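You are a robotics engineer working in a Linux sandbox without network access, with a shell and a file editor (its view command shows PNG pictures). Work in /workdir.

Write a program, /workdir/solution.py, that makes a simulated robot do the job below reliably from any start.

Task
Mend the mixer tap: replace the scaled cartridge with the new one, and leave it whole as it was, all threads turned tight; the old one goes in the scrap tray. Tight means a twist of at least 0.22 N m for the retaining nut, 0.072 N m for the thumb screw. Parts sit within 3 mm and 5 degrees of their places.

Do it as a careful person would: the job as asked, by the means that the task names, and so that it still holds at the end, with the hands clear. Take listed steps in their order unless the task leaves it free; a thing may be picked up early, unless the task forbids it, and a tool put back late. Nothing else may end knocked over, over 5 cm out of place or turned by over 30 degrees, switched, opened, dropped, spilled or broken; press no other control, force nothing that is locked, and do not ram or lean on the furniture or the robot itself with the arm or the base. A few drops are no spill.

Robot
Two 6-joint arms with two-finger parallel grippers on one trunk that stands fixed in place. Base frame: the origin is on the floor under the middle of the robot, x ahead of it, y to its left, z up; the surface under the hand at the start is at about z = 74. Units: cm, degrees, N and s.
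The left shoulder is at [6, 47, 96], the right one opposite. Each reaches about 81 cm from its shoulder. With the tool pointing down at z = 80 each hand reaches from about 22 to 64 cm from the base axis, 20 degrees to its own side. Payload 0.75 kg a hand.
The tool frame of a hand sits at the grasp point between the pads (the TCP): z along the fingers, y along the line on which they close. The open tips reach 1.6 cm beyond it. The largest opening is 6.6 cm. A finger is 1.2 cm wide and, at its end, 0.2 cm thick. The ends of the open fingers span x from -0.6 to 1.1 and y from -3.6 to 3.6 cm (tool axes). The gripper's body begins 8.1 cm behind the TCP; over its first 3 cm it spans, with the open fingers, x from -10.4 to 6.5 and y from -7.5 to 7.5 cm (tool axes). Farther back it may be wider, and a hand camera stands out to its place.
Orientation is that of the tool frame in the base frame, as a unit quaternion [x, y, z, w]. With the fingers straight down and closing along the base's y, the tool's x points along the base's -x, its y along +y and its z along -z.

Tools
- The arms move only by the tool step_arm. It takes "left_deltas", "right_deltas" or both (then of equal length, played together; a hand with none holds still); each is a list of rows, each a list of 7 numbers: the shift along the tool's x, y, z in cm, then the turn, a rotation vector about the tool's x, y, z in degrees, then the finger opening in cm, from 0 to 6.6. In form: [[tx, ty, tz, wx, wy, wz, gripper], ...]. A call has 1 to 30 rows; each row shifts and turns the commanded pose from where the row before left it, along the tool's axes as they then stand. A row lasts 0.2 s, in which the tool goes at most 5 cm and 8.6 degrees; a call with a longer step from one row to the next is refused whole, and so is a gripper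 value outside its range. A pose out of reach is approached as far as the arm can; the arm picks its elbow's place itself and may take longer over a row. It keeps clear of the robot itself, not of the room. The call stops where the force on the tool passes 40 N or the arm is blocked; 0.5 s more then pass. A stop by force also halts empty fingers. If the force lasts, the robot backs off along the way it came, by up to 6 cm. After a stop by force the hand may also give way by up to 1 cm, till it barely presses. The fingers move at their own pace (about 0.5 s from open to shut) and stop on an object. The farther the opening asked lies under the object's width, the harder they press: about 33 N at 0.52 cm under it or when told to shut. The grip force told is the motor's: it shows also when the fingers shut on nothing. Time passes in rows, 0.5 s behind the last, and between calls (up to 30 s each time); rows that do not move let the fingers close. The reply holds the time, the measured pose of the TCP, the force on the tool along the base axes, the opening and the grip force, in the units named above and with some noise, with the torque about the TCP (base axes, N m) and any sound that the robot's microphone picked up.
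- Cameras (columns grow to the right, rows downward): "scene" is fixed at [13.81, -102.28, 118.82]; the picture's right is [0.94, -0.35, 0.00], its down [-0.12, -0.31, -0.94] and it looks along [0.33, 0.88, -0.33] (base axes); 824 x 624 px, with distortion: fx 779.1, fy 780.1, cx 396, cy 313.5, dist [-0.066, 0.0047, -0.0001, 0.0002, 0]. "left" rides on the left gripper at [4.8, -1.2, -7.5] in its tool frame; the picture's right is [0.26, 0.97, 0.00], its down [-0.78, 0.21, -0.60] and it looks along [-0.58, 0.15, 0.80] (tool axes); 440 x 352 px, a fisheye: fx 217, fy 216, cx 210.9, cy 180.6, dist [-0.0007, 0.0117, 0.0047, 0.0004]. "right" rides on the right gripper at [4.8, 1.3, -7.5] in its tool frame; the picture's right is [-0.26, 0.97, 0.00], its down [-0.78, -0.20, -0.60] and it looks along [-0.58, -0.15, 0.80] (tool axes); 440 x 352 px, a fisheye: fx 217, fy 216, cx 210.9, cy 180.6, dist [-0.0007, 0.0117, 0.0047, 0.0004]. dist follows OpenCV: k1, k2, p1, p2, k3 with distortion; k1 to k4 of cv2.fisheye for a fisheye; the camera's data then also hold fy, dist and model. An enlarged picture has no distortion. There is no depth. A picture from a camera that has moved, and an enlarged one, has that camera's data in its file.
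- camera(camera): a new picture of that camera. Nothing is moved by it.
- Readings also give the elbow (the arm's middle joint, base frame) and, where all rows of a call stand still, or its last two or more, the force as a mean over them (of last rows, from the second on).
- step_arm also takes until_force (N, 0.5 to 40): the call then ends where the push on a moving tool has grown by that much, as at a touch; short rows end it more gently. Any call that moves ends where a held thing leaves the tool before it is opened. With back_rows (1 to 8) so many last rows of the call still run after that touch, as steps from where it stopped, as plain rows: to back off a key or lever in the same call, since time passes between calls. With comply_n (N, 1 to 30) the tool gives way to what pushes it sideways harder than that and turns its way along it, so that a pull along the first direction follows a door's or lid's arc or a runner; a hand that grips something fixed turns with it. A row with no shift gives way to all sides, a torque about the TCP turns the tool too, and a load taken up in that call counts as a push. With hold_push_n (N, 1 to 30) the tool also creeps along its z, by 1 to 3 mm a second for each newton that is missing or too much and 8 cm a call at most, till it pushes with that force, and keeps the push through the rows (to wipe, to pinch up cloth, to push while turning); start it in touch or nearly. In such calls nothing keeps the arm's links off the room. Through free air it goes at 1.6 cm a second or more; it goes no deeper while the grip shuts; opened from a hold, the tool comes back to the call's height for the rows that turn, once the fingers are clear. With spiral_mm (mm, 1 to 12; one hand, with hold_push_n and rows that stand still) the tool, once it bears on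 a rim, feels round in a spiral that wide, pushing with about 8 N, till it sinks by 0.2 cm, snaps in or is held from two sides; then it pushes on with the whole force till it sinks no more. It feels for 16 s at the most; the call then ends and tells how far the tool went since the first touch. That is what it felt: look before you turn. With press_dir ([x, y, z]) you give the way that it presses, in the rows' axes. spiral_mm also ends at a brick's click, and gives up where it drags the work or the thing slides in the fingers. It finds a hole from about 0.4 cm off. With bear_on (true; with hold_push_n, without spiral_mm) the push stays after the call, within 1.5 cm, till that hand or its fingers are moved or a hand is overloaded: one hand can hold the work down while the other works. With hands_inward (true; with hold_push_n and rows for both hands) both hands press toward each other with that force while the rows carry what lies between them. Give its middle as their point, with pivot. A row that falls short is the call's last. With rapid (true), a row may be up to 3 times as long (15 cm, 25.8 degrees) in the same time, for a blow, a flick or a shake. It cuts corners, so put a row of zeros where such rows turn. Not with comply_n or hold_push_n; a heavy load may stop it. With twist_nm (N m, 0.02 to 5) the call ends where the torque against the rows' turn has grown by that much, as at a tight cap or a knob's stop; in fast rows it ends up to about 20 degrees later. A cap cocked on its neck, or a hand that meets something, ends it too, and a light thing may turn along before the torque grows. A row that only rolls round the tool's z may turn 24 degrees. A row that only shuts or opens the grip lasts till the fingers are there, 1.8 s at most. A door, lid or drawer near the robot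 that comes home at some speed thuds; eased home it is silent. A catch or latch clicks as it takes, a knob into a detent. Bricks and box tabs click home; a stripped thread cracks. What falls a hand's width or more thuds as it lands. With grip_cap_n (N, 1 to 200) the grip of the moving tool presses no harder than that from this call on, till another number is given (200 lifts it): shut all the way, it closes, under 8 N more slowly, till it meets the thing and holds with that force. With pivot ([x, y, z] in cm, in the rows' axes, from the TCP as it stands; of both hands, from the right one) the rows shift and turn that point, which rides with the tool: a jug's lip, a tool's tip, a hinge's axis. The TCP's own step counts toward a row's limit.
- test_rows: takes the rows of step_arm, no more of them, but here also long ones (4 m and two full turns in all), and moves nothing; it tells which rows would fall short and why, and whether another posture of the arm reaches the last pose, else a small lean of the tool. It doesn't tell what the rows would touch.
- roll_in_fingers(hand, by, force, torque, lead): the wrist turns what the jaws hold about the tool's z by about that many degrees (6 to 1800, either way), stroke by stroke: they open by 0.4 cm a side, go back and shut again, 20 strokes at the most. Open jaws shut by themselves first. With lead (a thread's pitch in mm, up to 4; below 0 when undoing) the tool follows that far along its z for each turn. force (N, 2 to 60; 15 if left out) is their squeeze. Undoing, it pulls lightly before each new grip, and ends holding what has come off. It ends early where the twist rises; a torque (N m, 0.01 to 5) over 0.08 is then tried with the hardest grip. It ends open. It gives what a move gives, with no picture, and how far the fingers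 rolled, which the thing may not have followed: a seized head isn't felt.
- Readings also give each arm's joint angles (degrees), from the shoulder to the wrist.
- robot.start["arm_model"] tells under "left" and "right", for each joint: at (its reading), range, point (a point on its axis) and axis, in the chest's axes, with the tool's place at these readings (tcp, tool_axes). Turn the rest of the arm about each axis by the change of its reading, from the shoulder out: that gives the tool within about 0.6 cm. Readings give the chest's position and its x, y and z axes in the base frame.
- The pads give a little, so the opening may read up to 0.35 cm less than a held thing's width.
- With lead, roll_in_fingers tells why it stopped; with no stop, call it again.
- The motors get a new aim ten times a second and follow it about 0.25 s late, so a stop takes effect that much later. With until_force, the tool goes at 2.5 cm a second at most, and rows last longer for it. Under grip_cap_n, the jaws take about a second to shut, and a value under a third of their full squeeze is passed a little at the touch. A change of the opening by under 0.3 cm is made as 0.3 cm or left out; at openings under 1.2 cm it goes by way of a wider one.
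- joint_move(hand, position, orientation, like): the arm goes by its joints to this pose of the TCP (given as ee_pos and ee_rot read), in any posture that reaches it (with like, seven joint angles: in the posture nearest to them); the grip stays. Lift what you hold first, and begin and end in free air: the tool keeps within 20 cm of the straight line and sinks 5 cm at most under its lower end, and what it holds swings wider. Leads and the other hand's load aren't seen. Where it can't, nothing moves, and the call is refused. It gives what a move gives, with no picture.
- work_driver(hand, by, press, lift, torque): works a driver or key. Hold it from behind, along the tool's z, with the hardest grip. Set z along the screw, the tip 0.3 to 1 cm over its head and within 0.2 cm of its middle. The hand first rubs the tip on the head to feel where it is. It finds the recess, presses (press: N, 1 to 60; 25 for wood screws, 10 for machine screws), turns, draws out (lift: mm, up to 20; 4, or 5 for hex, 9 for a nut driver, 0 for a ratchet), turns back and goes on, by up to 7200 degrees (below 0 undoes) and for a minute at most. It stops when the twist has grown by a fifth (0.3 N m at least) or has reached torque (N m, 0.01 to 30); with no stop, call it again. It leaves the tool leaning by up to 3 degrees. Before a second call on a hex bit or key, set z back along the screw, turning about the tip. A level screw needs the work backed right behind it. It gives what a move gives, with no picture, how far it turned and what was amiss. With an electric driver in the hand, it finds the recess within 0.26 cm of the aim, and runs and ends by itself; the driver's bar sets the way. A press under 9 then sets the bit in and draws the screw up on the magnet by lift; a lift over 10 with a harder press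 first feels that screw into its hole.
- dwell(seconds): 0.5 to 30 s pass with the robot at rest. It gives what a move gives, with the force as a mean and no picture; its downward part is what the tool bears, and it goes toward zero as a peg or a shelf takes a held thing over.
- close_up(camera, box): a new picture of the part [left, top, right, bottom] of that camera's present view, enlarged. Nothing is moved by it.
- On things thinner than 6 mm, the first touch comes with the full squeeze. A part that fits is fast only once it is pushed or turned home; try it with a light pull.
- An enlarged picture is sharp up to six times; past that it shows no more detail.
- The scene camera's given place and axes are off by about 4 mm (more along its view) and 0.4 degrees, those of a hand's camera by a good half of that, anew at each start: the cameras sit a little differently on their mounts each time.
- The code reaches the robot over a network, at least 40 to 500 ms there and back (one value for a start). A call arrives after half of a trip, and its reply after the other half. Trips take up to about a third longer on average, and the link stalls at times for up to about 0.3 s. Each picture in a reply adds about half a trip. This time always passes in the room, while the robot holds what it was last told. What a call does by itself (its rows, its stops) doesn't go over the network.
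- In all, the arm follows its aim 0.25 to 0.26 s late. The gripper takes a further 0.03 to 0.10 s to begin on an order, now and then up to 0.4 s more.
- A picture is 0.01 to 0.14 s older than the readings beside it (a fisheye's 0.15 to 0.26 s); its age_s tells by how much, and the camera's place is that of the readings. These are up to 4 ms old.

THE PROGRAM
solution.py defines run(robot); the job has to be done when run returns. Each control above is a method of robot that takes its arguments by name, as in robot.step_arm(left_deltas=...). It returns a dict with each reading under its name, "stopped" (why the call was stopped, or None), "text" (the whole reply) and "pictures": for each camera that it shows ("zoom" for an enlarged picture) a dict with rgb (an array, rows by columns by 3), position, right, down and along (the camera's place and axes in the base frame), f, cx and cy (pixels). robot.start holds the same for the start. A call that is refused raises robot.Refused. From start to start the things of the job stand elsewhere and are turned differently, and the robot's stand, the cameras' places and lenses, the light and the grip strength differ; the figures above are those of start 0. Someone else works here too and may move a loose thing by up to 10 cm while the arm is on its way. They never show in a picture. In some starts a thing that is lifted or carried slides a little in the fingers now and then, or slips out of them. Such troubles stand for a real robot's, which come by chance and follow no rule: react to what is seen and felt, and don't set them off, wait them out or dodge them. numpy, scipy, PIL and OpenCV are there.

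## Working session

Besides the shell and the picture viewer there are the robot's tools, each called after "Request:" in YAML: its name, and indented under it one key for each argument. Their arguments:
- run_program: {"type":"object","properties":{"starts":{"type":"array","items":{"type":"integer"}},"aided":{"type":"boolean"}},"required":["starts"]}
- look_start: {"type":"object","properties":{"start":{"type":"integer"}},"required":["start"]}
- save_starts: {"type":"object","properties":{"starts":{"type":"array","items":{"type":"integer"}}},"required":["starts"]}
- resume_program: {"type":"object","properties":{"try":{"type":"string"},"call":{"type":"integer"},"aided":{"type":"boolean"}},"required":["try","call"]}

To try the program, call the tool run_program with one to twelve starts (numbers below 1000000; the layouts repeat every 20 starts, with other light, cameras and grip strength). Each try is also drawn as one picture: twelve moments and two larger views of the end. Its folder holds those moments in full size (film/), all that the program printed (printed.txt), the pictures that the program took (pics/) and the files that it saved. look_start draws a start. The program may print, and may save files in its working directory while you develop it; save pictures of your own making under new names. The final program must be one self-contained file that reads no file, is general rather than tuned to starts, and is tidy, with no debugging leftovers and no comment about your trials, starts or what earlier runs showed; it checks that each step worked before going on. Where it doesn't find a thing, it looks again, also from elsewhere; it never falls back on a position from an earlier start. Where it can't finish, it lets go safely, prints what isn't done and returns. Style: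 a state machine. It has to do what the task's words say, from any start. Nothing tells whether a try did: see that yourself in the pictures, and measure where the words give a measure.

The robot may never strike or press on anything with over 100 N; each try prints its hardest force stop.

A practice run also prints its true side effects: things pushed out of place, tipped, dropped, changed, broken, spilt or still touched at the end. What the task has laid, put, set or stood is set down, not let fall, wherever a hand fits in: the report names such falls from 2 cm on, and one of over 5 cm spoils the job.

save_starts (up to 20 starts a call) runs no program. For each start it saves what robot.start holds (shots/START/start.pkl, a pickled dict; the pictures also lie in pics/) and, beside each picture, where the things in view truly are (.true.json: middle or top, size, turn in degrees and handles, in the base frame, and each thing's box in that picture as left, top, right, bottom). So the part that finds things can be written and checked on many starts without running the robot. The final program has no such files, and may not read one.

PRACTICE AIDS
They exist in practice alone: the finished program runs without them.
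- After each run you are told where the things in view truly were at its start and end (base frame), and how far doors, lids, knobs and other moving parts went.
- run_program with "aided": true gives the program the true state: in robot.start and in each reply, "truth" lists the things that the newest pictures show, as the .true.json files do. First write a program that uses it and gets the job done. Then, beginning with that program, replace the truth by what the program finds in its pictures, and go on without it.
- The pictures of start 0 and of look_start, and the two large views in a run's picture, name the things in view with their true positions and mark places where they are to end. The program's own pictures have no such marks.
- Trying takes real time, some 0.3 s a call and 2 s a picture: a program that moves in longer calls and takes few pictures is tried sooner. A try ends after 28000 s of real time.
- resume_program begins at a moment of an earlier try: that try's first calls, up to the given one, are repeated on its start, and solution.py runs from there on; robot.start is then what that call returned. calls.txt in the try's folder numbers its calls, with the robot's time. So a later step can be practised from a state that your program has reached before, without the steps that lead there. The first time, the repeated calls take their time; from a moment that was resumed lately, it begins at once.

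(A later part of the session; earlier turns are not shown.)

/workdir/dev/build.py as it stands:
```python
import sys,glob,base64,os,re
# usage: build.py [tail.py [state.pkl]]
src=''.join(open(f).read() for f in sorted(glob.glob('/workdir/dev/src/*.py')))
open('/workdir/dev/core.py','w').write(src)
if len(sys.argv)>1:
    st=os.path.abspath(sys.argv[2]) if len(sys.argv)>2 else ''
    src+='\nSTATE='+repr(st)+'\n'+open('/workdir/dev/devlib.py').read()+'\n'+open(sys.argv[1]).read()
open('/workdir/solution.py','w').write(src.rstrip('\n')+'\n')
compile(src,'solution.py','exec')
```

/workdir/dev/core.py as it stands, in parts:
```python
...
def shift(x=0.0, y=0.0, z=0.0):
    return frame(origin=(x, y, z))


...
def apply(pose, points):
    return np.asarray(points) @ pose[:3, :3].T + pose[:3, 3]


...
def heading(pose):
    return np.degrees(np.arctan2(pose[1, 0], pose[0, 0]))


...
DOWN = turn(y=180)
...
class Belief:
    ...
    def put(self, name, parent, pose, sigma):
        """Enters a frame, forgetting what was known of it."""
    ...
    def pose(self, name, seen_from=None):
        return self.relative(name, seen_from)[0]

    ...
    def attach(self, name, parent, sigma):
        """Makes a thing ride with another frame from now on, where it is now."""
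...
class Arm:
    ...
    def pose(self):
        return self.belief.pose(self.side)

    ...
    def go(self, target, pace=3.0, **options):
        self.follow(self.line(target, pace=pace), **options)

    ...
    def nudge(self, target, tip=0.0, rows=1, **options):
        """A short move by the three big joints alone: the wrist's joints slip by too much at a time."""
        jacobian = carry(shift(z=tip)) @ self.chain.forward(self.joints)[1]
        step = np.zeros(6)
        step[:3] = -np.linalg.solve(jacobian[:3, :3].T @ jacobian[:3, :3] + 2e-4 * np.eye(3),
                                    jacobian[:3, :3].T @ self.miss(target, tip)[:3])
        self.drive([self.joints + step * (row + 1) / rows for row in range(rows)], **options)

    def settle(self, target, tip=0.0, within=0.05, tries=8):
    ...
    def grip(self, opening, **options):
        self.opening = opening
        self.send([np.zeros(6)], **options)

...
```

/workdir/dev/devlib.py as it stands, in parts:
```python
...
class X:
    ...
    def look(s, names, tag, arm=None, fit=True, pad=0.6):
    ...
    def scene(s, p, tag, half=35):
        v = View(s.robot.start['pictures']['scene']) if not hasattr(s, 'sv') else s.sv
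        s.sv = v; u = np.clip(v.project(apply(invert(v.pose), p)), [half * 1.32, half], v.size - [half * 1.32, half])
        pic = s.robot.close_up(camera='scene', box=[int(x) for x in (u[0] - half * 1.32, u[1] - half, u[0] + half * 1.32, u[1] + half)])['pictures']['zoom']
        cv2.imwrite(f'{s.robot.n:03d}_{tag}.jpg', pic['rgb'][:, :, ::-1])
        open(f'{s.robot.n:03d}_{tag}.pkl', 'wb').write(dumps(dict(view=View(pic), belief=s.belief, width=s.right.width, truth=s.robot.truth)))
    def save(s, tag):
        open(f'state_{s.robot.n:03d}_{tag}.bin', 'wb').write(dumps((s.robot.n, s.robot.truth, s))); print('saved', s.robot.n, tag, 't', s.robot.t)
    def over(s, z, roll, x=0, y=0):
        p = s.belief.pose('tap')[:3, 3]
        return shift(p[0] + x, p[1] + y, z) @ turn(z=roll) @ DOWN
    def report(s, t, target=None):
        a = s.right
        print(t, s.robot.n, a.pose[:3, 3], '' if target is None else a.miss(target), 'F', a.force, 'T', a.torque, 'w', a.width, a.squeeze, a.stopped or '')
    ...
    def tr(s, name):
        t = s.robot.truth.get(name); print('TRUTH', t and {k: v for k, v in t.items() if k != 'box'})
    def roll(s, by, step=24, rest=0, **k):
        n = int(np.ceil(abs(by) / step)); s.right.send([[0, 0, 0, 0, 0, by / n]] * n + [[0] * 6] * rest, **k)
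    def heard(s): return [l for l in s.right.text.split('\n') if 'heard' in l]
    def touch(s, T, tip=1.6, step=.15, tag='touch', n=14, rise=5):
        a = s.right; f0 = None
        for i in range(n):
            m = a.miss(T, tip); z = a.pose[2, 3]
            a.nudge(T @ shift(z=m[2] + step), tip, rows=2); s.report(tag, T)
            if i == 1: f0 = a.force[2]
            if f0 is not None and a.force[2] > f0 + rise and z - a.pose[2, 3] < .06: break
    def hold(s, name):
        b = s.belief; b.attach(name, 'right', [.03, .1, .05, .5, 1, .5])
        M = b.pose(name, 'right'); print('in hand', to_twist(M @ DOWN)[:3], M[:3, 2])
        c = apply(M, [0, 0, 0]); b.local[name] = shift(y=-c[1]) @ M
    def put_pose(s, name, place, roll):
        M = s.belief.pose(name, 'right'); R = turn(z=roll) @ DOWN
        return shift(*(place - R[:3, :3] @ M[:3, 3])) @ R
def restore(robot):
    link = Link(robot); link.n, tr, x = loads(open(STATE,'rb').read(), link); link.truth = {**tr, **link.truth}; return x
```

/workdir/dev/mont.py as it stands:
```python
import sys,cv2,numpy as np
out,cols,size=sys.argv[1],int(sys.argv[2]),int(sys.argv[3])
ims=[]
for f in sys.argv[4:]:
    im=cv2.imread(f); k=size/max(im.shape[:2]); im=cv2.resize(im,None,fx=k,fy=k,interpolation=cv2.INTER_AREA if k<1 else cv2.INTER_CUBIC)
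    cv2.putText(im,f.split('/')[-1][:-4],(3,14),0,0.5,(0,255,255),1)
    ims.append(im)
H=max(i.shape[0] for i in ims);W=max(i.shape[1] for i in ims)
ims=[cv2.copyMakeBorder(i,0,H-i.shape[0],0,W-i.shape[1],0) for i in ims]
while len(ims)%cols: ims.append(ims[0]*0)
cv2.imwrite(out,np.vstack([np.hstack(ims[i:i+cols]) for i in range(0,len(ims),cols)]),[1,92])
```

```bash
cd /workdir/runs/011_start0 && head -36 printed.txt | cut -c1-200; python3 ../../dev/mont.py /tmp/a.jpg 5 400 [0-9]*_*.jpg
```

```text
in hand [ 0.02 -0.04  2.11] [ 0.01  0.   -1.  ]
  fit lever n 32 share 0.50 surprise 0.7 [-0.01  0.01  0.03 -0.11 -0.22 -0.17]
TRUTH {'name': 'mixer lever', 'centre': [38.2, -10.0, 94.3], 'size': [4.1, 10.8, 2.9], 'yaw': -148.0, 'tilt': 3, 'foot_top_z': [92.6, 96.0]}
touch 222 [ 40.43 -52.41  76.71] [-0.05  0.09 -0.21  0.92  0.35 -0.28] F [-5.7  0.6  1.2] T [-0.03 -0.12 -0.09] w 4.01 32.8 
touch 223 [ 40.44 -52.42  76.69] [-0.06  0.1  -0.19  0.92  0.35 -0.28] F [-2.7 -0.7  2.2] T [ 0.04  0.12 -0.04] w 4.01 33.4 
touch 224 [ 40.46 -52.42  76.68] [-0.06  0.12 -0.18  0.93  0.2  -0.29] F [-6.3  0.8  9.2] T [ 0.16 -0.11 -0.04] w 4.01 32.9 
open 225 [ 40.38 -52.41  76.44] [-0.05  0.04  0.07  1.25  0.21 -0.37] F [-4.1  0.6  2.8] T [ 0.06 -0.18 -0.03] w 5.59 0.1 
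  fit lever n 32 share 0.47 surprise 0.3 [-0.01  0.02  0.01 -0.06 -0.1  -0.04]
TRUTH {'name': 'mixer lever', 'centre': [40.2, -49.0, 75.9], 'size': [4.1, 10.8, 2.9], 'yaw': 179.0, 'tilt': 0, 'foot_top_z': [74.4, 77.3]}
  fit tap n 159 share 0.99 surprise 1.4 [ 0.02  0.03  0.04  0.01 -0.06 -0.03]
  fit dome n 119 share 0.66 surprise 1.2 [-0.01  0.03  0.02 -0.04 -0.   -0.  ]
  fit dome n 119 share 0.61 surprise 2.3 [-0.01 -0.02  0.05  0.11  0.19 -0.  ]
  fit tap n 129 share 1.00 surprise 1.4 [-0.02  0.01  0.04 -0.01 -0.02 -0.05]
  fit dome n 111 share 0.73 surprise 2.6 [-0.06 -0.03  0.01  0.14 -0.21 -0.  ]
  fit dome n 111 share 0.84 surprise 1.5 [-0.02  0.01  0.02  0.1  -0.05 -0.  ]
TRUTH {'name': 'retaining nut', 'centre': [40.0, -12.6, 87.3], 'size': [4.6, 4.6, 1.6], 'yaw': -146.0, 'tilt': 0, 'foot_top_z': [86.5, 88.1]}
TRUTH {'name': 'scaled cartridge', 'centre': [40.0, -12.6, 87.7], 'size': [4.0, 3.5, 6.6], 'yaw': -146.0, 'tilt': 0, 'foot_top_z': [84.4, 91.0]}
TRUTH {'name': 'dome shroud', 'centre': [40.0, -12.6, 87.8], 'size': [5.2, 5.2, 2.7], 'yaw': -146.0, 'tilt': 0, 'foot_top_z': [86.4, 89.1]}
at dome 241 [ 40.06 -12.57  88.16] [ 0.02 -0.03  0.14 -0.14 -0.06  0.  ] F [ 7.7  7.8 -1.8] T [-0.03  0.17 -0.01] w 6.6 0.0 
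saved 241 at_dome t 325.8
grip 242 [ 40.08 -12.6   88.18] [-0.   -0.    0.12 -0.21  0.03  0.01] F [ 8.5  8.5 -0.1] T [-0.05  0.49  0.02] w 5.16 32.4 
[]
in hand [0.02 0.02 1.75] [ 0.  0. -1.]
pull 244 [ 39.99 -12.62  88.64] [-0.06 -0.08 -0.34  0.23 -0.36  0.15] F [ 0.6  0.1 -5.4] T [ 0.08 -0.15  0.02] w 5.16 32.9 
['heard: pop']pull 245 [ 40.03 -12.57  89.61] [ 0.01 -0.06 -1.31  0.13  0.3  -0.53] F [ 2.7  2.7 -3.8] T [-0.01 -0.12  0.03] w 5.16 32.5 
[]pull 246 [ 40.19 -12.69  90.74] [-0.06  0.13 -2.44 -0.41 -0.42  0.33] F [ 0.5 -0.4 -3.4] T [ 0.12 -0.03  0.03] w 5.16 33.0 
[]pull 247 [ 39.99 -12.62  94.06] [-0.05 -0.09 -5.76 -0.02  0.01 -0.01] F [ 1.6  1.2 -3.7] T [ 0.05 -0.13  0.  ] w 5.16 33.2 
[]  fit dome n 99 share 0.81 surprise 1.9 [ 0.04  0.06 -0.03  0.63 -0.98  0.  ]
TRUTH {'name': 'dome shroud', 'centre': [39.9, -12.7, 93.7], 'size': [5.2, 5.2, 2.7], 'yaw': -147.0, 'tilt': 0, 'foot_top_z': [92.3, 95.0]}
touch 257 [ 49.14 -48.03  76.62] [-0.04 -0.02 -0.44  0.46 -0.07  0.1 ] F [-4.  -0.7  2.6] T [-0.06  0.14  0.06] w 5.16 33.1 
touch 258 [ 49.21 -47.87  76.42] [ 0.12  0.04 -0.24  0.87 -0.13 -0.23] F [-7.1 -0.3  2.6] T [ 0.06 -0.16 -0.04] w 5.16 33.1 
touch 259 [ 49.24 -47.87  76.42] [ 0.11  0.07 -0.24  0.79 -0.06 -0.39] F [-7.3  0.3  6. ] T [-0.07 -0.14  0.  ] w 5.16 33.0 
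open 260 [ 49.21 -47.9   76.18] [ 0.08  0.04 -0.01  1.11 -0.05 -0.06] F [-6.7  0.1  1. ] T [ 0.   -0.17  0.01] w 6.58 0.0 
  fit dome n 119 share 0.61 surprise 3.5 [ 0.01 -0.01  0.16 -0.02  0.09 -0.  ]
TRUTH {'name': 'dome shroud', 'centre': [49.1, -47.9, 75.7], 'size': [5.2, 5.2, 2.7], 'yaw': -126.0, 'tilt': 0, 'foot_top_z': [74.4, 77.1]}
  fit tap n 161 share 0.99 surprise 2.1 [ 0.02  0.03  0.07  0.01 -0.05 -0.04]
```

View /tmp/a.jpg

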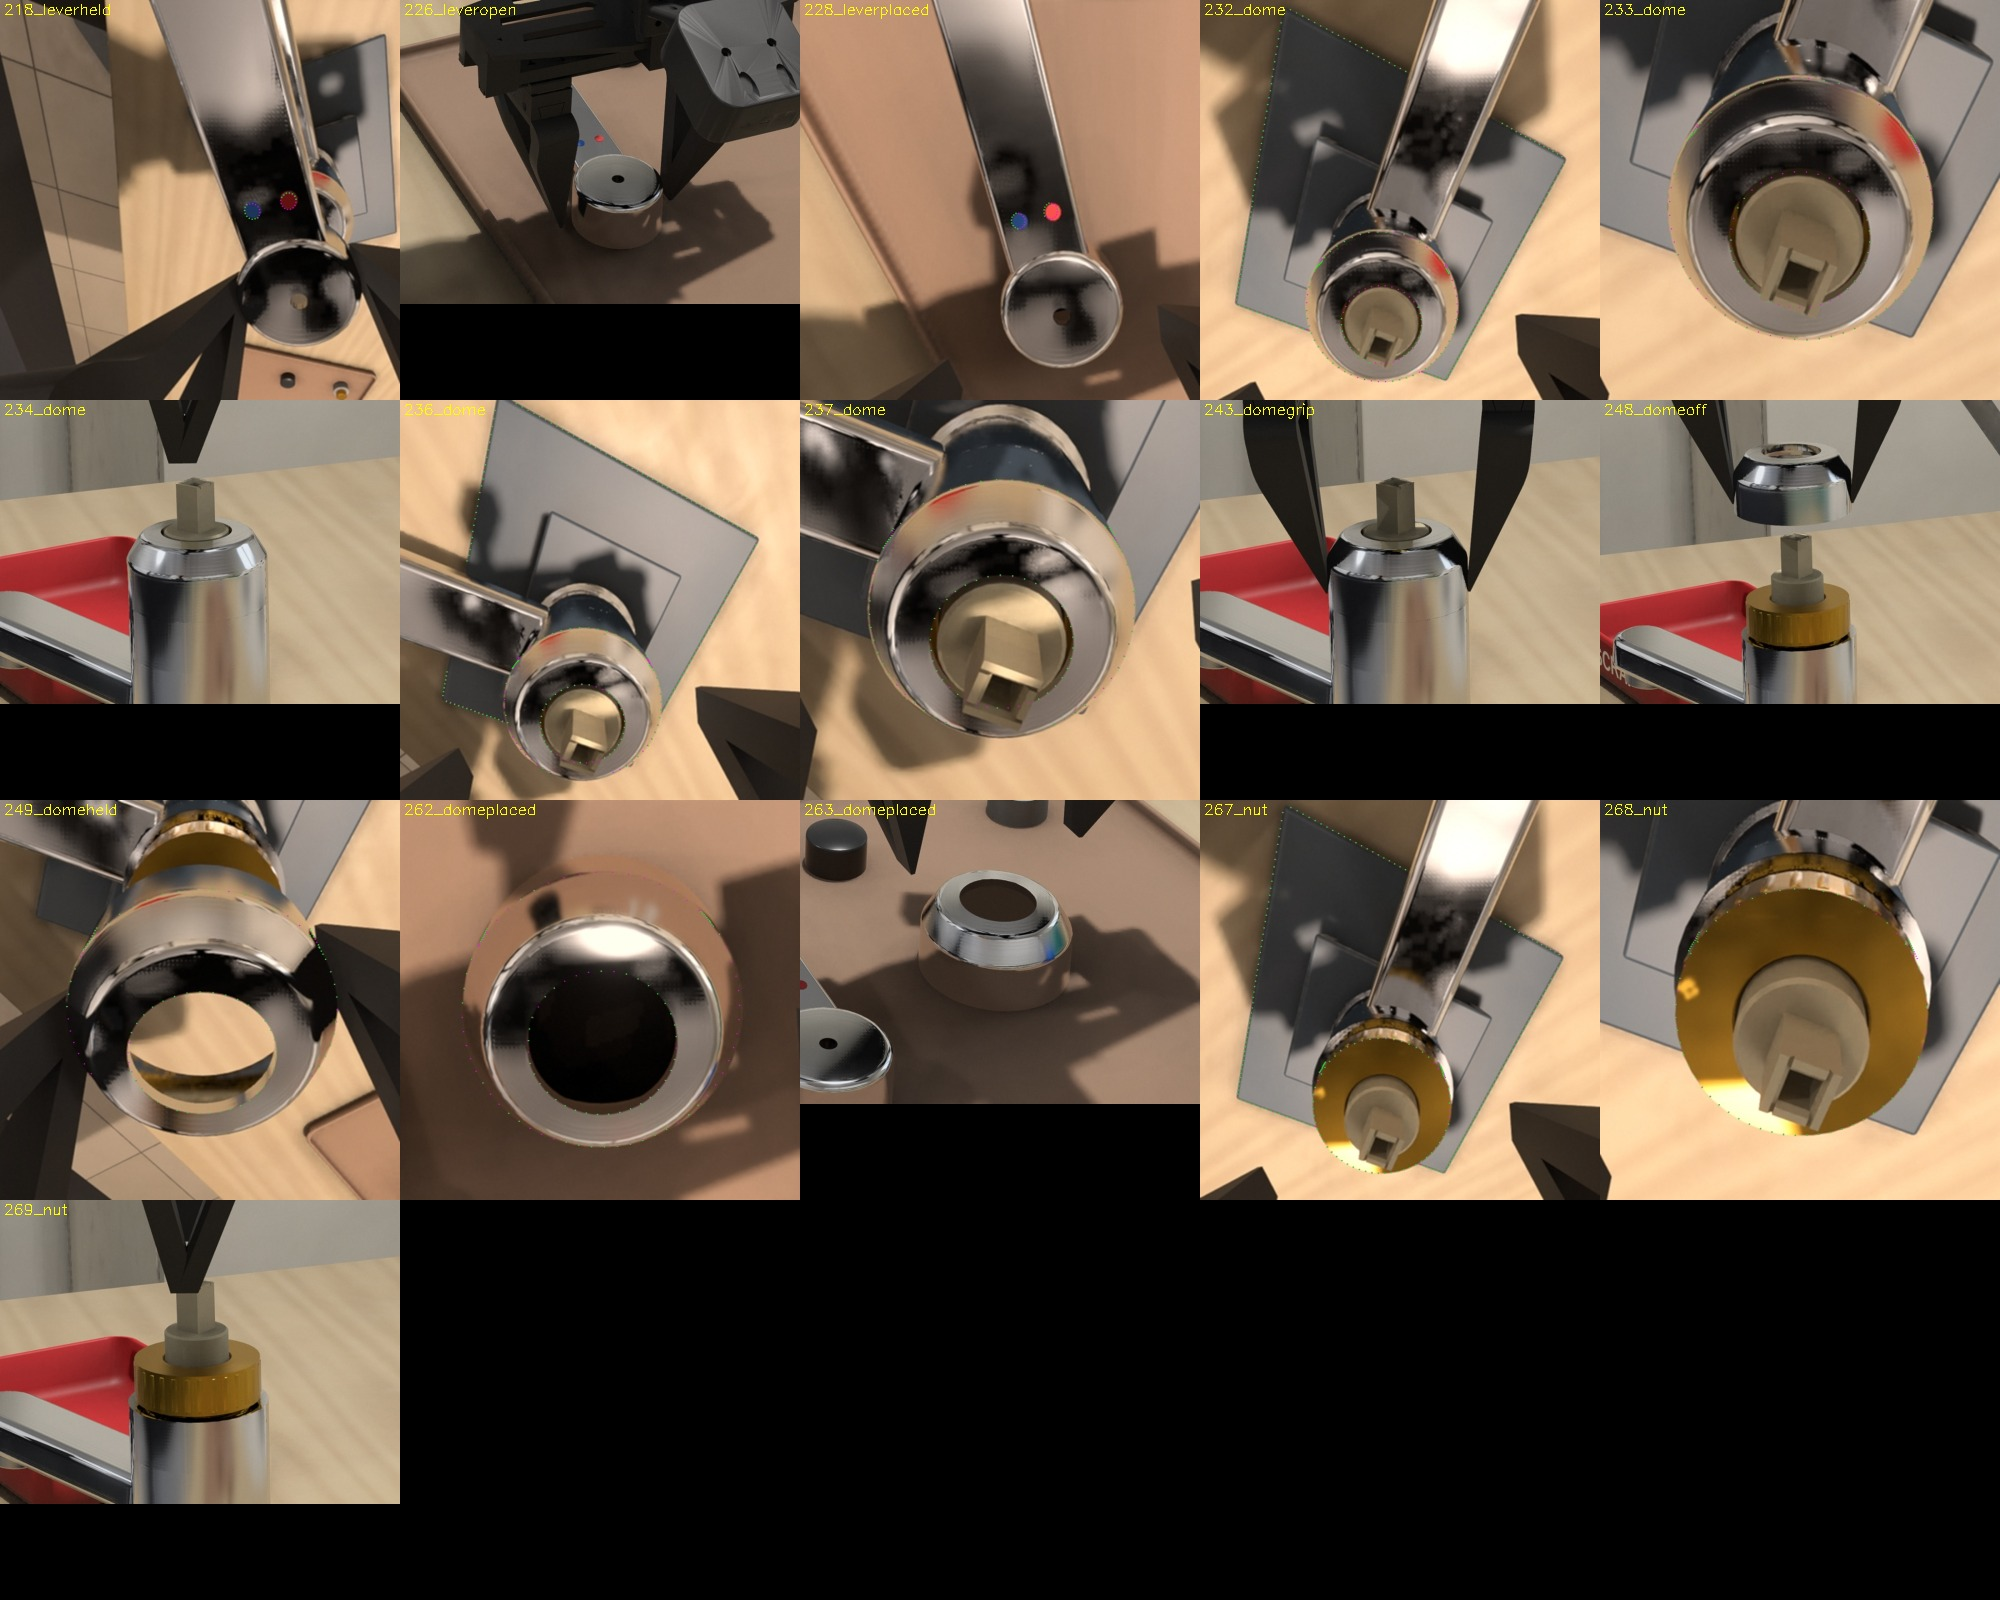

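```bash
cd /workdir && cat > dev/e8.py <<'E'
def run(robot):
    x = restore(robot); a = x.right; b = x.belief; top = b.pose('tap')[:3, 3] + [0, 0, 14.5]
    def q(t, c=0):
        print(t, 'lag %.1f q6 %.1f' % (c - a.joints[5], a.joints[5]), 'Tz', a.torque[2], 'F', a.force, 'p', a.pose[:3, 3], 'w', a.width, *x.heard(), a.stopped or '')
    a.grip(0); q('grip'); c = a.joints[5]
    for d in [-2] * 8 + [-5] * 8:
        x.roll(d); c += d; q('roll', c)
    x.tr('retaining nut'); x.tr('mixer body')
    for i in range(9):
        a.grip(5.6); x.roll(165 - a.joints[5]); q('back')
        a.grip(0); q('grip'); x.roll(-330); q('turned')
        z = a.pose[2, 3]; a.nudge(a.pose @ shift(z=-.35)); q('pull')
        x.scene(top, 'rolled', 45); x.tr('retaining nut')
        if a.pose[2, 3] > z + .15: break
        a.nudge(a.pose @ shift(z=.1))
    T = x.over(a.pose[2, 3], heading(a.pose @ DOWN))
    a.go(shift(z=5.5) @ T, pace=.4); b.put('nut', 'right', shift(z=1.7) @ DOWN, [.1, .03, .3, 1, 1, 1]); b.put('old', 'tap', shift(z=10.4), [.02, .02, .05, .2, .2, 1])
    a.go(x.over(95, -20), rest=1); x.scene(top + [0, 0, 1], 'nutoff', 60); x.look(['nut'], 'nutheld', pad=1); x.tr('retaining nut')
    p = apply(x.tray, [8, -1, 0]); T = x.put_pose('nut', p, -45)
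    a.go(shift(z=19) @ T); a.go(shift(z=1) @ T); a.settle(shift(z=.5) @ T); x.touch(T, rise=3)
    a.grip(6.); x.report('open', T); b.attach('nut', None, [.03] * 3 + [.3] * 3)
    a.go(shift(z=5) @ T, pace=1, rest=1); x.look(['nut'], 'nutplaced', pad=1); x.tr('retaining nut')
    a.go(shift(z=19) @ T); yaw = heading(b.pose('tap'))
    T = x.over(94, yaw + 180); a.go(shift(z=2) @ T); a.go(T, rest=1); x.look(['tap', 'old'], 'old'); x.look(['old'], 'old', pad=1.2); x.scene(top - [0, 0, 1], 'old', 45)
    T = x.over(94, yaw + 90); a.go(T, rest=1); x.look(['old'], 'old', pad=1.2)
    T = x.over(89.7, yaw + 90); a.opening = 4; a.go(T, pace=.6); a.settle(T); x.report('at old', T); x.save('at_old')
    a.grip(0); x.report('grip', T); x.hold('old')
    for z in (.5, 1.2, 2.5, 5): a.go(shift(z=z) @ T, pace=.4); x.report('pull', T); print(*x.heard(), end='')
    x.scene(top, 'oldout', 60); x.look(['old'], 'oldheld', pad=1); x.tr('scaled cartridge')
    a.go(shift(z=5) @ T @ shift(x=-3), rest=1); b.put('nut', 'tap', shift(z=12.5), [.02, .02, .2, .2, .2, 1]); x.look(['nut'], 'neck', pad=1, fit=False);  b.put('nut', None, shift(*p), [.1] * 6)
    x.save('old_out')
E
python3 dev/build.py dev/e8.py runs/011_start0/state_278_at_nut.bin
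```

```text
(no output)
```

Request:
resume_program:
  try: "011_start0"
  call: 278
  aided: true

```text
start 0: the program ran to its end; ended at 566 s after 109 calls; force stops 3, the hardest at 40 N; side effects: mx worn is still touched; picture: runs/012_start0/film.png
truly, at the start (base frame, cm): mixer body middle [39.0, -11.0, 80.7], turned -146.0 degrees; new cartridge middle [55.6, -55.8, 77.7], turned -88.0 degrees; mixer lever middle [38.2, -9.8, 90.7], turned -146.0 degrees; dome shroud middle [40.1, -12.6, 87.8], turned -146.0 degrees; screw cover middle [40.1, -12.6, 92.2], turned -146.0 degrees; scrap top [42.9, 16.4, 74.4], turned -79.0 degrees; scrap tray middle [42.9, 16.4, 75.5], turned -79.0 degrees; brown parts tray middle [47.2, -48.1, 74.8], turned -88.0 degrees
truly, at the end (base frame, cm): mixer body middle [40.8, -15.0, 81.2], turned -147.0 degrees; new cartridge middle [57.4, -54.5, 77.7], turned -87.0 degrees; mixer lever middle [32.2, -31.5, 75.1], turned -48.0 degrees; retaining nut middle [41.9, -16.2, 87.9], turned -147.0 degrees; dome shroud middle [41.9, -16.2, 88.3], turned -147.0 degrees; thumb screw middle [57.1, -37.8, 75.6], turned 173.0 degrees; screw cover middle [48.5, -38.8, 75.1], turned -154.0 degrees; scaled cartridge middle [41.9, -16.2, 88.2], turned -147.0 degrees; tap leaflet middle [75.6, -15.7, 87.3], turned -83.0 degrees; scrap tray middle [42.9, 16.4, 75.5], turned -79.0 degrees; brown parts tray middle [49.2, -46.8, 74.8], turned -87.0 degrees
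.6, 87.3], 'size': [4.6, 4.6, 1.6], 'yaw': -146.0, 'tilt': 0, 'foot_top_z': [86.5, 88.1]}
  fit nut n 45 share 0.00 surprise 0.0 [0. 0. 0. 0. 0. 0.]
TRUTH {'name': 'retaining nut', 'centre': [40.0, -12.6, 87.3], 'size': [4.6, 4.6, 1.6], 'yaw': -146.0, 'tilt': 0, 'foot_top_z': [86.5, 88.1]}
touch 355 [ 46.53 -56.08  76.37] [-0.    0.08 -0.27  0.53  0.4  -0.01] F [-5.7  1.7  2.1] T [ 0.03 -0.07 -0.01] w 0.0 25.6 
touch 356 [ 46.5  -56.13  76.27] [-0.02  0.02 -0.17  0.67  0.47 -0.01] F [-3.5  1.   3.2] T [ 0.06  0.15 -0.06] w 0.0 25.5 
touch 357 [ 46.54 -56.15  76.13] [-0.06  0.03 -0.03  0.68  0.47 -0.01] F [-3.8  0.7  2.6] T [ 0.04  0.14 -0.06] w 0.0 26.0 
touch 358 [ 46.56 -56.17  76.12] [-0.09  0.03 -0.02  0.76  0.68 -0.01] F [-6.4  1.1  7.2] T [ 0.03 -0.03 -0.06] w 0.0 25.9 
open 359 [ 46.56 -56.72  76.15] [-0.47 -0.36 -0.05  0.74  0.55  0.39] F [-6.4  0.1  6.1] T [ 0.02 -0.24  0.08] w 6.0 0.0 
  fit nut n 80 share 0.07 surprise 1.1 [-0.07  0.03 -0.13 -0.47 -0.24 -0.  ]
TRUTH {'name': 'retaining nut', 'centre': [40.0, -12.6, 87.3], 'size': [4.6, 4.6, 1.6], 'yaw': -146.0, 'tilt': 0, 'foot_top_z': [86.5, 88.1]}
  fit tap n 165 share 0.91 surprise 2.1 [ 0.01  0.07  0.05  0.08 -0.03 -0.  ]
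  fit old n 94 share 0.51 surprise 2.2 [ 0.05 -0.03 -0.01  0.07  0.28  0.  ]
  fit old n 94 share 0.43 surprise 1.8 [ 0.03 -0.   -0.02 -0.2   0.03  0.  ]
  fit old n 90 share 0.46 surprise 3.2 [-0.06 -0.06 -0.1   0.06 -0.12 -0.  ]
at old 378 [ 40.32 -12.65  90.68] [-0.17  0.17 -0.98 -0.52 -0.4  -0.26] F [-1.6 -1.5 13.1] T [-0.03  0.39  0.  ] w 4.03 0.2 
saved 378 at_old t 554.6
grip 379 [ 40.14 -12.62  90.76] [-0.05  0.04 -1.06 -0.16 -0.2  -0.41] F [-7.6 -7.5 15.3] T [ 0.22  0.07 -0.01] w 0.94 32.8 
in hand [ 0.08 -0.07  6.37] [-0. -0. -1.]
pull 380 [ 40.16 -12.61  90.75] [-0.05  0.06 -1.05 -0.32 -0.24 -0.31] F [-3.7 -4.9 26.2] T [-0.17  0.32  0.11] w 0.94 33.4 
pull 381 [ 40.16 -12.6   90.75] [-0.05  0.06 -1.05 -0.21 -0.29 -0.32] F [-7.2 -9.4 18.9] T [ 0.07 -0.05  0.15] w 0.94 33.1 
pull 382 [ 40.09 -12.65  90.74] [-0.04 -0.03 -1.04  0.46  0.02  0.35] F [-1.2 -2.1 -8.5] T [ 0.18 -0.28  0.1 ] w 0.94 33.6 
pull 383 [ 39.59 -13.13  92.22] [-0.17 -0.7  -2.52  4.07 -0.73  0.42] F [ -6.1  -6.4 -26.1] T [ 0.03 -0.19  0.01] w 0.94 32.7 
  fit old n 75 share 0.44 surprise 1.4 [ 0.06  0.04  0.02 -0.02  0.81  0.  ]
TRUTH {'name': 'scaled cartridge', 'centre': [39.5, -13.3, 89.2], 'size': [4.0, 3.5, 6.6], 'yaw': -147.0, 'tilt': 4, 'foot_top_z': [85.7, 92.6]}
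saved 387 old_out t 565.8
```

```bash
cd /workdir/runs/012_start0 && head -56 printed.txt | cut -c1-200; python3 ../../dev/mont.py /tmp/a.jpg 4 480 $(ls [0-9]*_*.jpg | tail -12)
```

```text
grip lag -75.7 q6 75.7 Tz 0.03 F [ 2.8  7.6 -1.4] p [28.11  4.19 87.23] w 0.0 
roll lag -0.3 q6 74.0 Tz 0.0 F [ 5.7 12.  -1.3] p [28.11  4.21 87.26] w 0.0 
roll lag -0.6 q6 72.3 Tz 0.02 F [ 1.4  3.3 -1.7] p [28.11  4.22 87.3 ] w 0.0 
roll lag -0.4 q6 70.1 Tz -0.01 F [ 1.9  1.3 -2.3] p [28.1   4.24 87.32] w 0.0 
roll lag -0.6 q6 68.3 Tz -0.03 F [ 7.1 15.4 -1. ] p [28.11  4.29 87.32] w 0.0 
roll lag -0.5 q6 66.3 Tz -0.01 F [ 5.7 14.4 -2.1] p [28.07  4.21 87.16] w 0.0 
roll lag -0.6 q6 64.3 Tz -0.02 F [-0.3 -3.  -2.3] p [28.04  4.12 87.33] w 0.0 
roll lag -0.8 q6 62.6 Tz -0.03 F [ 1.7  4.3 -2.1] p [28.03  4.12 87.37] w 0.0 
roll lag -0.3 q6 60.0 Tz 0.0 F [ 0.2  0.2 -1.8] p [28.07  4.18 87.48] w 0.0 
roll lag -0.7 q6 55.5 Tz -0.02 F [-1.6 -3.5 -3.2] p [28.08  4.24 87.63] w 0.0 
roll lag -0.7 q6 50.4 Tz -0.04 F [ 6.4 13.9  0.3] p [28.09  4.29 87.47] w 0.0 
roll lag -0.7 q6 45.4 Tz -0.03 F [ 1.1  2.5 -1.2] p [28.06  4.24 87.52] w 0.0 
roll lag -0.6 q6 40.3 Tz -0.02 F [ 0.2  0.1 -2.8] p [28.06  4.2  87.56] w 0.0 
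roll lag -0.7 q6 35.4 Tz -0.04 F [ 2.5  4.5 -0.2] p [28.07  4.24 87.59] w 0.0 
roll lag -0.6 q6 30.3 Tz 0.02 F [ 0.8  2.2 -1.3] p [28.06  4.24 87.64] w 0.0 
roll lag -0.5 q6 25.2 Tz -0.03 F [ 1.6  2.5 -0.5] p [28.08  4.27 87.66] w 0.0 
roll lag -0.6 q6 20.3 Tz -0.01 F [ 1.2  3.1 -1.1] p [28.06  4.27 87.69] w 0.0 
TRUTH {'name': 'retaining nut', 'centre': [40.0, -12.6, 87.3], 'size': [4.6, 4.6, 1.6], 'yaw': -146.0, 'tilt': 0, 'foot_top_z': [86.5, 88.1]}
TRUTH {'name': 'mixer body', 'centre': [39.0, -11.0, 80.7], 'size': [16.0, 18.9, 13.4], 'yaw': -146.0, 'tilt': 0, 'foot_top_z': [74.0, 87.4]}
back lag -164.8 q6 164.8 Tz 0.01 F [ 3.   6.5 -0.8] p [28.03  4.33 87.7 ] w 5.59 
grip lag -164.8 q6 164.8 Tz 0.02 F [ 2.   5.7 -1. ] p [28.03  4.33 87.72] w 0.0 
turned lag 164.6 q6 -164.6 Tz -0.01 F [ 1.7  5.1 -0.5] p [28.06  4.33 87.81] w 0.0 
pull lag 164.6 q6 -164.6 Tz 0.02 F [ 4.2 11.8 -1.7] p [28.08  4.36 87.82] w 0.0 
TRUTH {'name': 'retaining nut', 'centre': [40.0, -12.6, 87.3], 'size': [4.6, 4.6, 1.6], 'yaw': -146.0, 'tilt': 0, 'foot_top_z': [86.5, 88.1]}
back lag -164.5 q6 164.5 Tz 0.01 F [-0.4 -0.3  1. ] p [28.03  4.34 87.6 ] w 5.59 
grip lag -164.6 q6 164.6 Tz -0.02 F [ 0.2  0.2 -0.1] p [28.02  4.27 87.61] w 0.0 
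turned lag 164.8 q6 -164.8 Tz 0.03 F [-3.6 -8.5 -1.2] p [28.    4.27 87.54] w 0.0 
pull lag 165.0 q6 -165.0 Tz 0.02 F [ 2.9  8.9 -2.2] p [27.99  4.27 87.59] w 0.0 
TRUTH {'name': 'retaining nut', 'centre': [40.0, -12.6, 87.3], 'size': [4.6, 4.6, 1.6], 'yaw': -146.0, 'tilt': 0, 'foot_top_z': [86.5, 88.1]}
back lag -164.3 q6 164.3 Tz -0.01 F [2.2 4.1 1.1] p [27.97  4.24 87.43] w 5.62 
grip lag -164.8 q6 164.8 Tz 0.03 F [-2.5 -4.9 -1.2] p [28.    4.3  87.59] w 0.0 
turned lag 164.7 q6 -164.7 Tz -0.03 F [2.2 4.6 0.9] p [28.03  4.41 87.85] w 0.0 
pull lag 165.2 q6 -165.2 Tz 0.01 F [ 6.7 14.9 -0.7] p [28.02  4.39 87.86] w 0.0 
TRUTH {'name': 'retaining nut', 'centre': [40.0, -12.6, 87.3], 'size': [4.6, 4.6, 1.6], 'yaw': -146.0, 'tilt': 0, 'foot_top_z': [86.5, 88.1]}
back lag -164.6 q6 164.6 Tz -0.01 F [-3.8 -8.8 -2.5] p [27.84  4.29 87.79] w 5.59 
grip lag -165.0 q6 165.0 Tz -0.04 F [-1.3 -5.3 -0.3] p [27.85  4.31 87.83] w 0.0 
turned lag 164.5 q6 -164.5 Tz -0.03 F [2.8 7.4 0.9] p [27.85  4.39 87.75] w 0.0 
pull lag 164.9 q6 -164.9 Tz -0.03 F [ 2.6  6.7 -2.6] p [27.84  4.32 87.8 ] w 0.0 
TRUTH {'name': 'retaining nut', 'centre': [40.0, -12.6, 87.3], 'size': [4.6, 4.6, 1.6], 'yaw': -146.0, 'tilt': 0, 'foot_top_z': [86.5, 88.1]}
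back lag -164.3 q6 164.3 Tz -0.03 F [2.7 5.7 0.7] p [27.9   4.42 88.01] w 5.64 
grip lag -164.7 q6 164.7 Tz -0.01 F [2.1 5.6 0.9] p [27.89  4.43 88.  ] w 0.0 
turned lag 164.5 q6 -164.5 Tz -0.03 F [3.6 8.3 1.2] p [27.87  4.3  87.83] w 0.0 
pull lag 165.0 q6 -165.0 Tz 0.0 F [ 1.6  2.7 -4.2] p [27.8   4.18 87.83] w 0.0 
TRUTH {'name': 'retaining nut', 'centre': [40.0, -12.6, 87.3], 'size': [4.6, 4.6, 1.6], 'yaw': -146.0, 'tilt': 0, 'foot_top_z': [86.5, 88.1]}
back lag -164.6 q6 164.6 Tz 0.0 F [1.9 3.  0.4] p [27.81  4.31 88.21] w 5.62 
grip lag -164.9 q6 164.9 Tz 0.02 F [-3.8 -6.7 -2.1] p [27.8   4.3  88.22] w 0.0 
turned lag 164.5 q6 -164.5 Tz -0.03 F [ 0.8  1.5 -0.1] p [27.81  4.37 88.23] w 0.0 
pull lag 164.9 q6 -164.9 Tz 0.07 F [ 4.2 10.5 -2.4] p [27.79  4.36 88.28] w 0.0 
TRUTH {'name': 'retaining nut', 'centre': [40.0, -12.6, 87.3], 'size': [4.6, 4.6, 1.6], 'yaw': -146.0, 'tilt': 0, 'foot_top_z': [86.5, 88.1]}
back lag -164.6 q6 164.6 Tz -0.01 F [-2.8 -6.7 -2.1] p [27.78  4.29 88.31] w 5.62 
grip lag -164.7 q6 164.7 Tz -0.01 F [ 0.3  1.3 -1.3] p [27.82  4.36 88.3 ] w 0.0 
turned lag 164.5 q6 -164.5 Tz -0.01 F [ 4.4  8.1 -0.1] p [27.78  4.3  88.08] w 0.0 
pull lag 165.0 q6 -165.0 Tz -0.02 F [ 4.7 11.7 -1.3] p [27.76  4.24 88.53] w 0.0 
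TRUTH {'name': 'retaining nut', 'centre': [40.0, -12.6, 87.3], 'size': [4.6, 4.6, 1.6], 'yaw': -146.0, 'tilt': 0, 'foot_top_z': [86.5, 88.1]}
  fit nut n 45 share 0.00 surprise 0.0 [0. 0. 0. 0. 0. 0.]
TRUTH {'name': 'retaining nut', 'centre': [40.0, -12.6, 87.3], 'size': [4.6, 4.6, 1.6], 'yaw': -146.0, 'tilt': 0, 'foot_top_z': [86.5, 88.1]}
```

View /tmp/a.jpg

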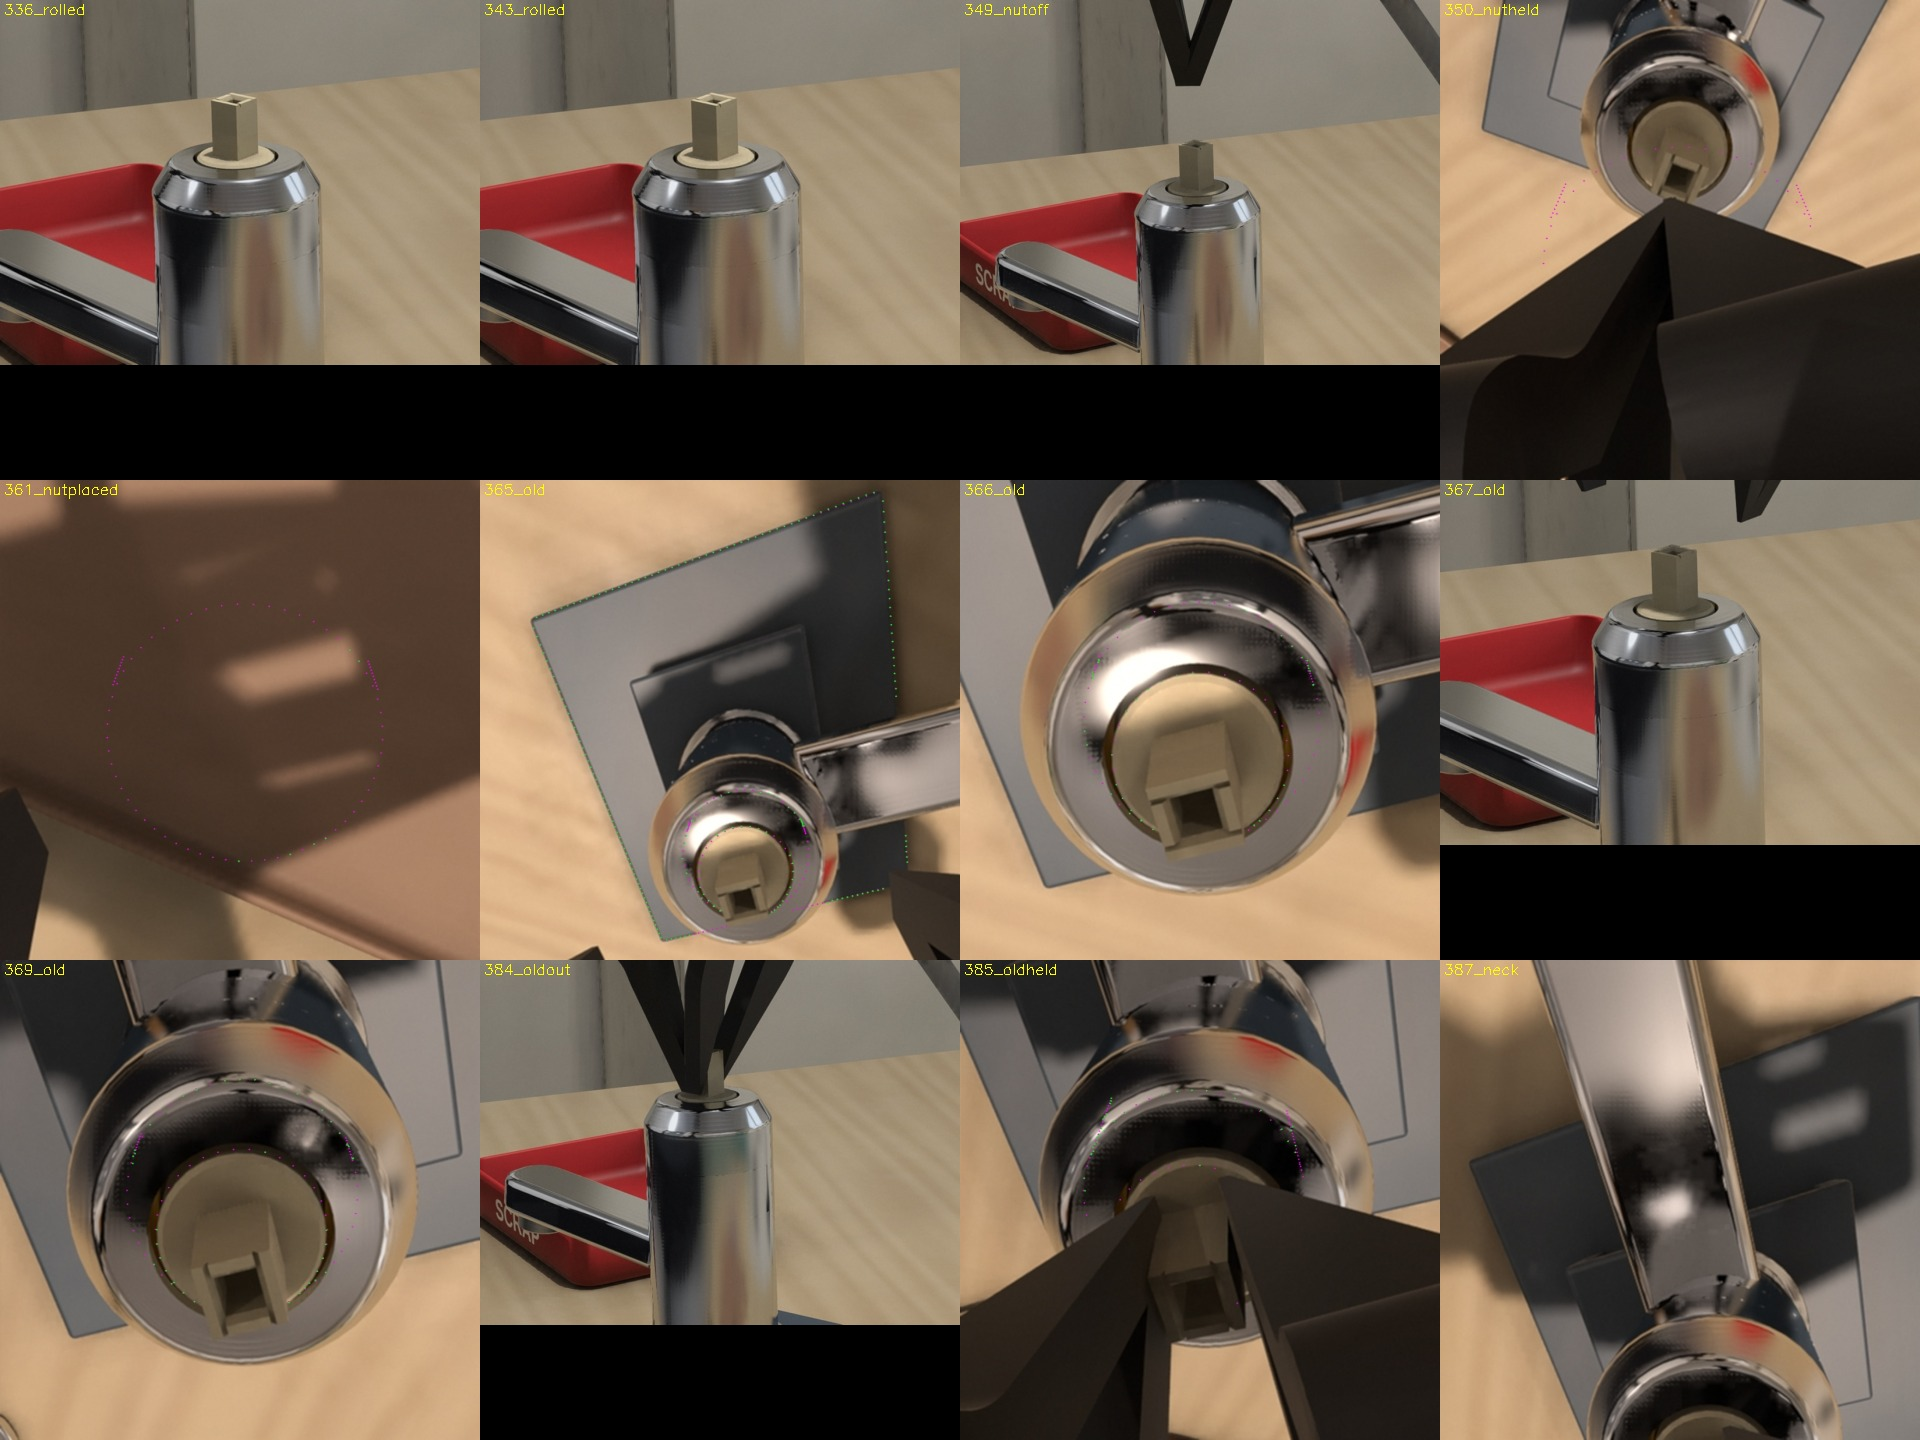

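```bash
cd /workdir/runs && sed -n '205,285p' 012_start0/calls.txt | awk '{printf "%s ", $0; if (NR%4==0) print ""}'; echo; sed -n '205,230p' 011_start0/calls.txt | awk '{printf "%s ", $0; if (NR%4==0) print ""}'; wc -l 011_start0/calls.txt 010_start0/calls.txt; sed -n '205,225p' 010_start0/calls.txt | tr '\n' ' '; head -8 011_start0/calls_log.txt | cut -c1-220
```

```text
205 271.1 s close_up 206 273.8 s step_arm 207 276.9 s step_arm 208 278.2 s step_arm 
209 278.4 s close_up 210 279.1 s close_up 211 281.6 s step_arm 212 282.8 s step_arm 
213 284.0 s step_arm 214 285.2 s step_arm 215 286.4 s step_arm 216 287.6 s step_arm 
217 290.4 s step_arm 218 290.7 s close_up 219 293.8 s step_arm 220 296.0 s step_arm 
221 297.2 s step_arm 222 298.3 s step_arm 223 299.6 s step_arm 224 300.8 s step_arm 
225 302.1 s step_arm 226 302.4 s close_up 227 304.9 s step_arm 228 305.2 s close_up 
229 307.3 s step_arm 230 311.1 s step_arm 231 312.3 s step_arm 232 312.6 s close_up 
233 313.3 s close_up 234 313.9 s close_up 235 318.1 s step_arm 236 318.4 s close_up 
237 319.1 s close_up 238 321.6 s step_arm 239 322.7 s step_arm 240 324.0 s step_arm 
241 325.1 s step_arm 242 326.7 s step_arm 243 326.9 s close_up 244 328.4 s step_arm 
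245 329.8 s step_arm 246 331.2 s step_arm 247 333.8 s step_arm 248 334.1 s close_up 
249 334.6 s close_up 250 338.5 s step_arm 251 340.5 s step_arm 252 341.7 s step_arm 
253 342.9 s step_arm 254 344.1 s step_arm 255 345.3 s step_arm 256 346.5 s step_arm 
257 347.7 s step_arm 258 348.9 s step_arm 259 350.1 s step_arm 260 351.6 s step_arm 
261 353.6 s step_arm 262 353.8 s close_up 263 354.5 s close_up 264 356.6 s step_arm 
265 360.1 s step_arm 266 361.3 s step_arm 267 361.6 s close_up 268 362.4 s close_up 
269 362.9 s close_up 270 365.7 s step_arm 271 366.9 s step_arm 272 368.1 s step_arm 
273 369.3 s step_arm 274 370.4 s step_arm 275 371.6 s step_arm 276 372.8 s step_arm 
277 374.0 s step_arm 278 375.1 s step_arm 279 376.8 s step_arm 280 377.8 s step_arm 
281 378.8 s step_arm 282 379.8 s step_arm 283 380.8 s step_arm 284 381.8 s step_arm 
285 382.8 s step_arm 
205 271.1 s close_up 206 273.8 s step_arm 207 276.9 s step_arm 208 278.2 s step_arm 
209 278.4 s close_up 210 279.1 s close_up 211 281.6 s step_arm 212 282.8 s step_arm 
213 284.0 s step_arm 214 285.2 s step_arm 215 286.4 s step_arm 216 287.6 s step_arm 
217 290.4 s step_arm 218 290.7 s close_up 219 294.8 s step_arm 220 297.0 s step_arm 
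221 298.2 s step_arm 222 299.4 s step_arm 223 300.6 s step_arm 224 301.8 s step_arm 
225 302.9 s step_arm 226 303.3 s close_up 227 305.8 s step_arm 228 306.1 s close_up 
229 308.1 s step_arm 230 311.8 s step_arm   278 011_start0/calls.txt
  243 010_start0/calls.txt
  521 total
205 271.1 s close_up 206 273.8 s step_arm 207 276.9 s step_arm 208 278.2 s step_arm 209 278.4 s close_up 210 279.1 s close_up 211 281.6 s step_arm 212 282.8 s step_arm 213 284.0 s step_arm 214 285.2 s step_arm 215 286.4 s step_arm 216 287.7 s step_arm 217 287.9 s close_up 218 289.5 s step_arm 219 290.7 s step_arm 220 291.9 s step_arm 221 293.1 s step_arm 222 294.2 s step_arm 223 295.6 s step_arm 224 297.3 s step_arm 225 297.6 s close_up 216 287.6 step_arm {'right_deltas': (1, [0.0, 0.0, 0.0, 0.0, 0.0, 0.0], 0.0)} -> [40.65, -13.53, 91.29] [5.7, 6.9, 2.1] [-0.15, 0.04, 0.05] 4.01 33.0 
217 290.4 step_arm {'right_deltas': (10, [-0.06, -0.19, -4.85, -0.43, -0.68, 0.1], 0.0)} -> [40.6, -13.68, 95.03] [1.5, 0.9, -5.3] [0.14, -0.05, 0.02] 4.01 32.8 
218 290.4 close_up {'camera': 'right', 'box': [58, 18, 273, 233]} -> 
219 294.8 step_arm {'right_deltas': (14, [-36.6, -10.03, 2.16, 1.74, 4.51, 32.79], 0.0)} -> [39.87, -51.84, 95.51] [-4.5, 0.7, -1.4] [-0.01, 0.14, 0.01] 4.01 33.3 
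220 297.0 step_arm {'right_deltas': (7, [-0.25, 1.24, 18.18, 0.58, -1.6, -0.74], 0.0)} -> [40.25, -51.94, 77.67] [1.6, -1.1, 1.6] [0.04, 0.12, -0.02] 4.01 33.5 
221 298.2 step_arm {'right_deltas': (2, [-0.17, 0.11, 0.46, 0.48, 0.07, 0.27], 0.0)} -> [40.02, -52.0, 76.96] [-4.6, 0.8, 0.4] [0.03, -0.07, -0.04] 4.01 33.2 
222 299.4 step_arm {'right_deltas': (2, [0.04, 0.09, 0.13, 0.09, 0.0, -0.09], 0.0)} -> [40.12, -52.02, 76.78] [-5.7, 0.6, 1.2] [-0.03, -0.12, -0.09] 4.01 32.8 
223 300.6 step_arm {'right_deltas': (2, [0.07, -0.05, 0.15, 0.23, 0.01, -0.1], 0.0)} -> [40.13, -52.03, 76.76] [-2.7, -0.7, 2.2] [0.04, 0.12, -0.04] 4.01 33.4 
```

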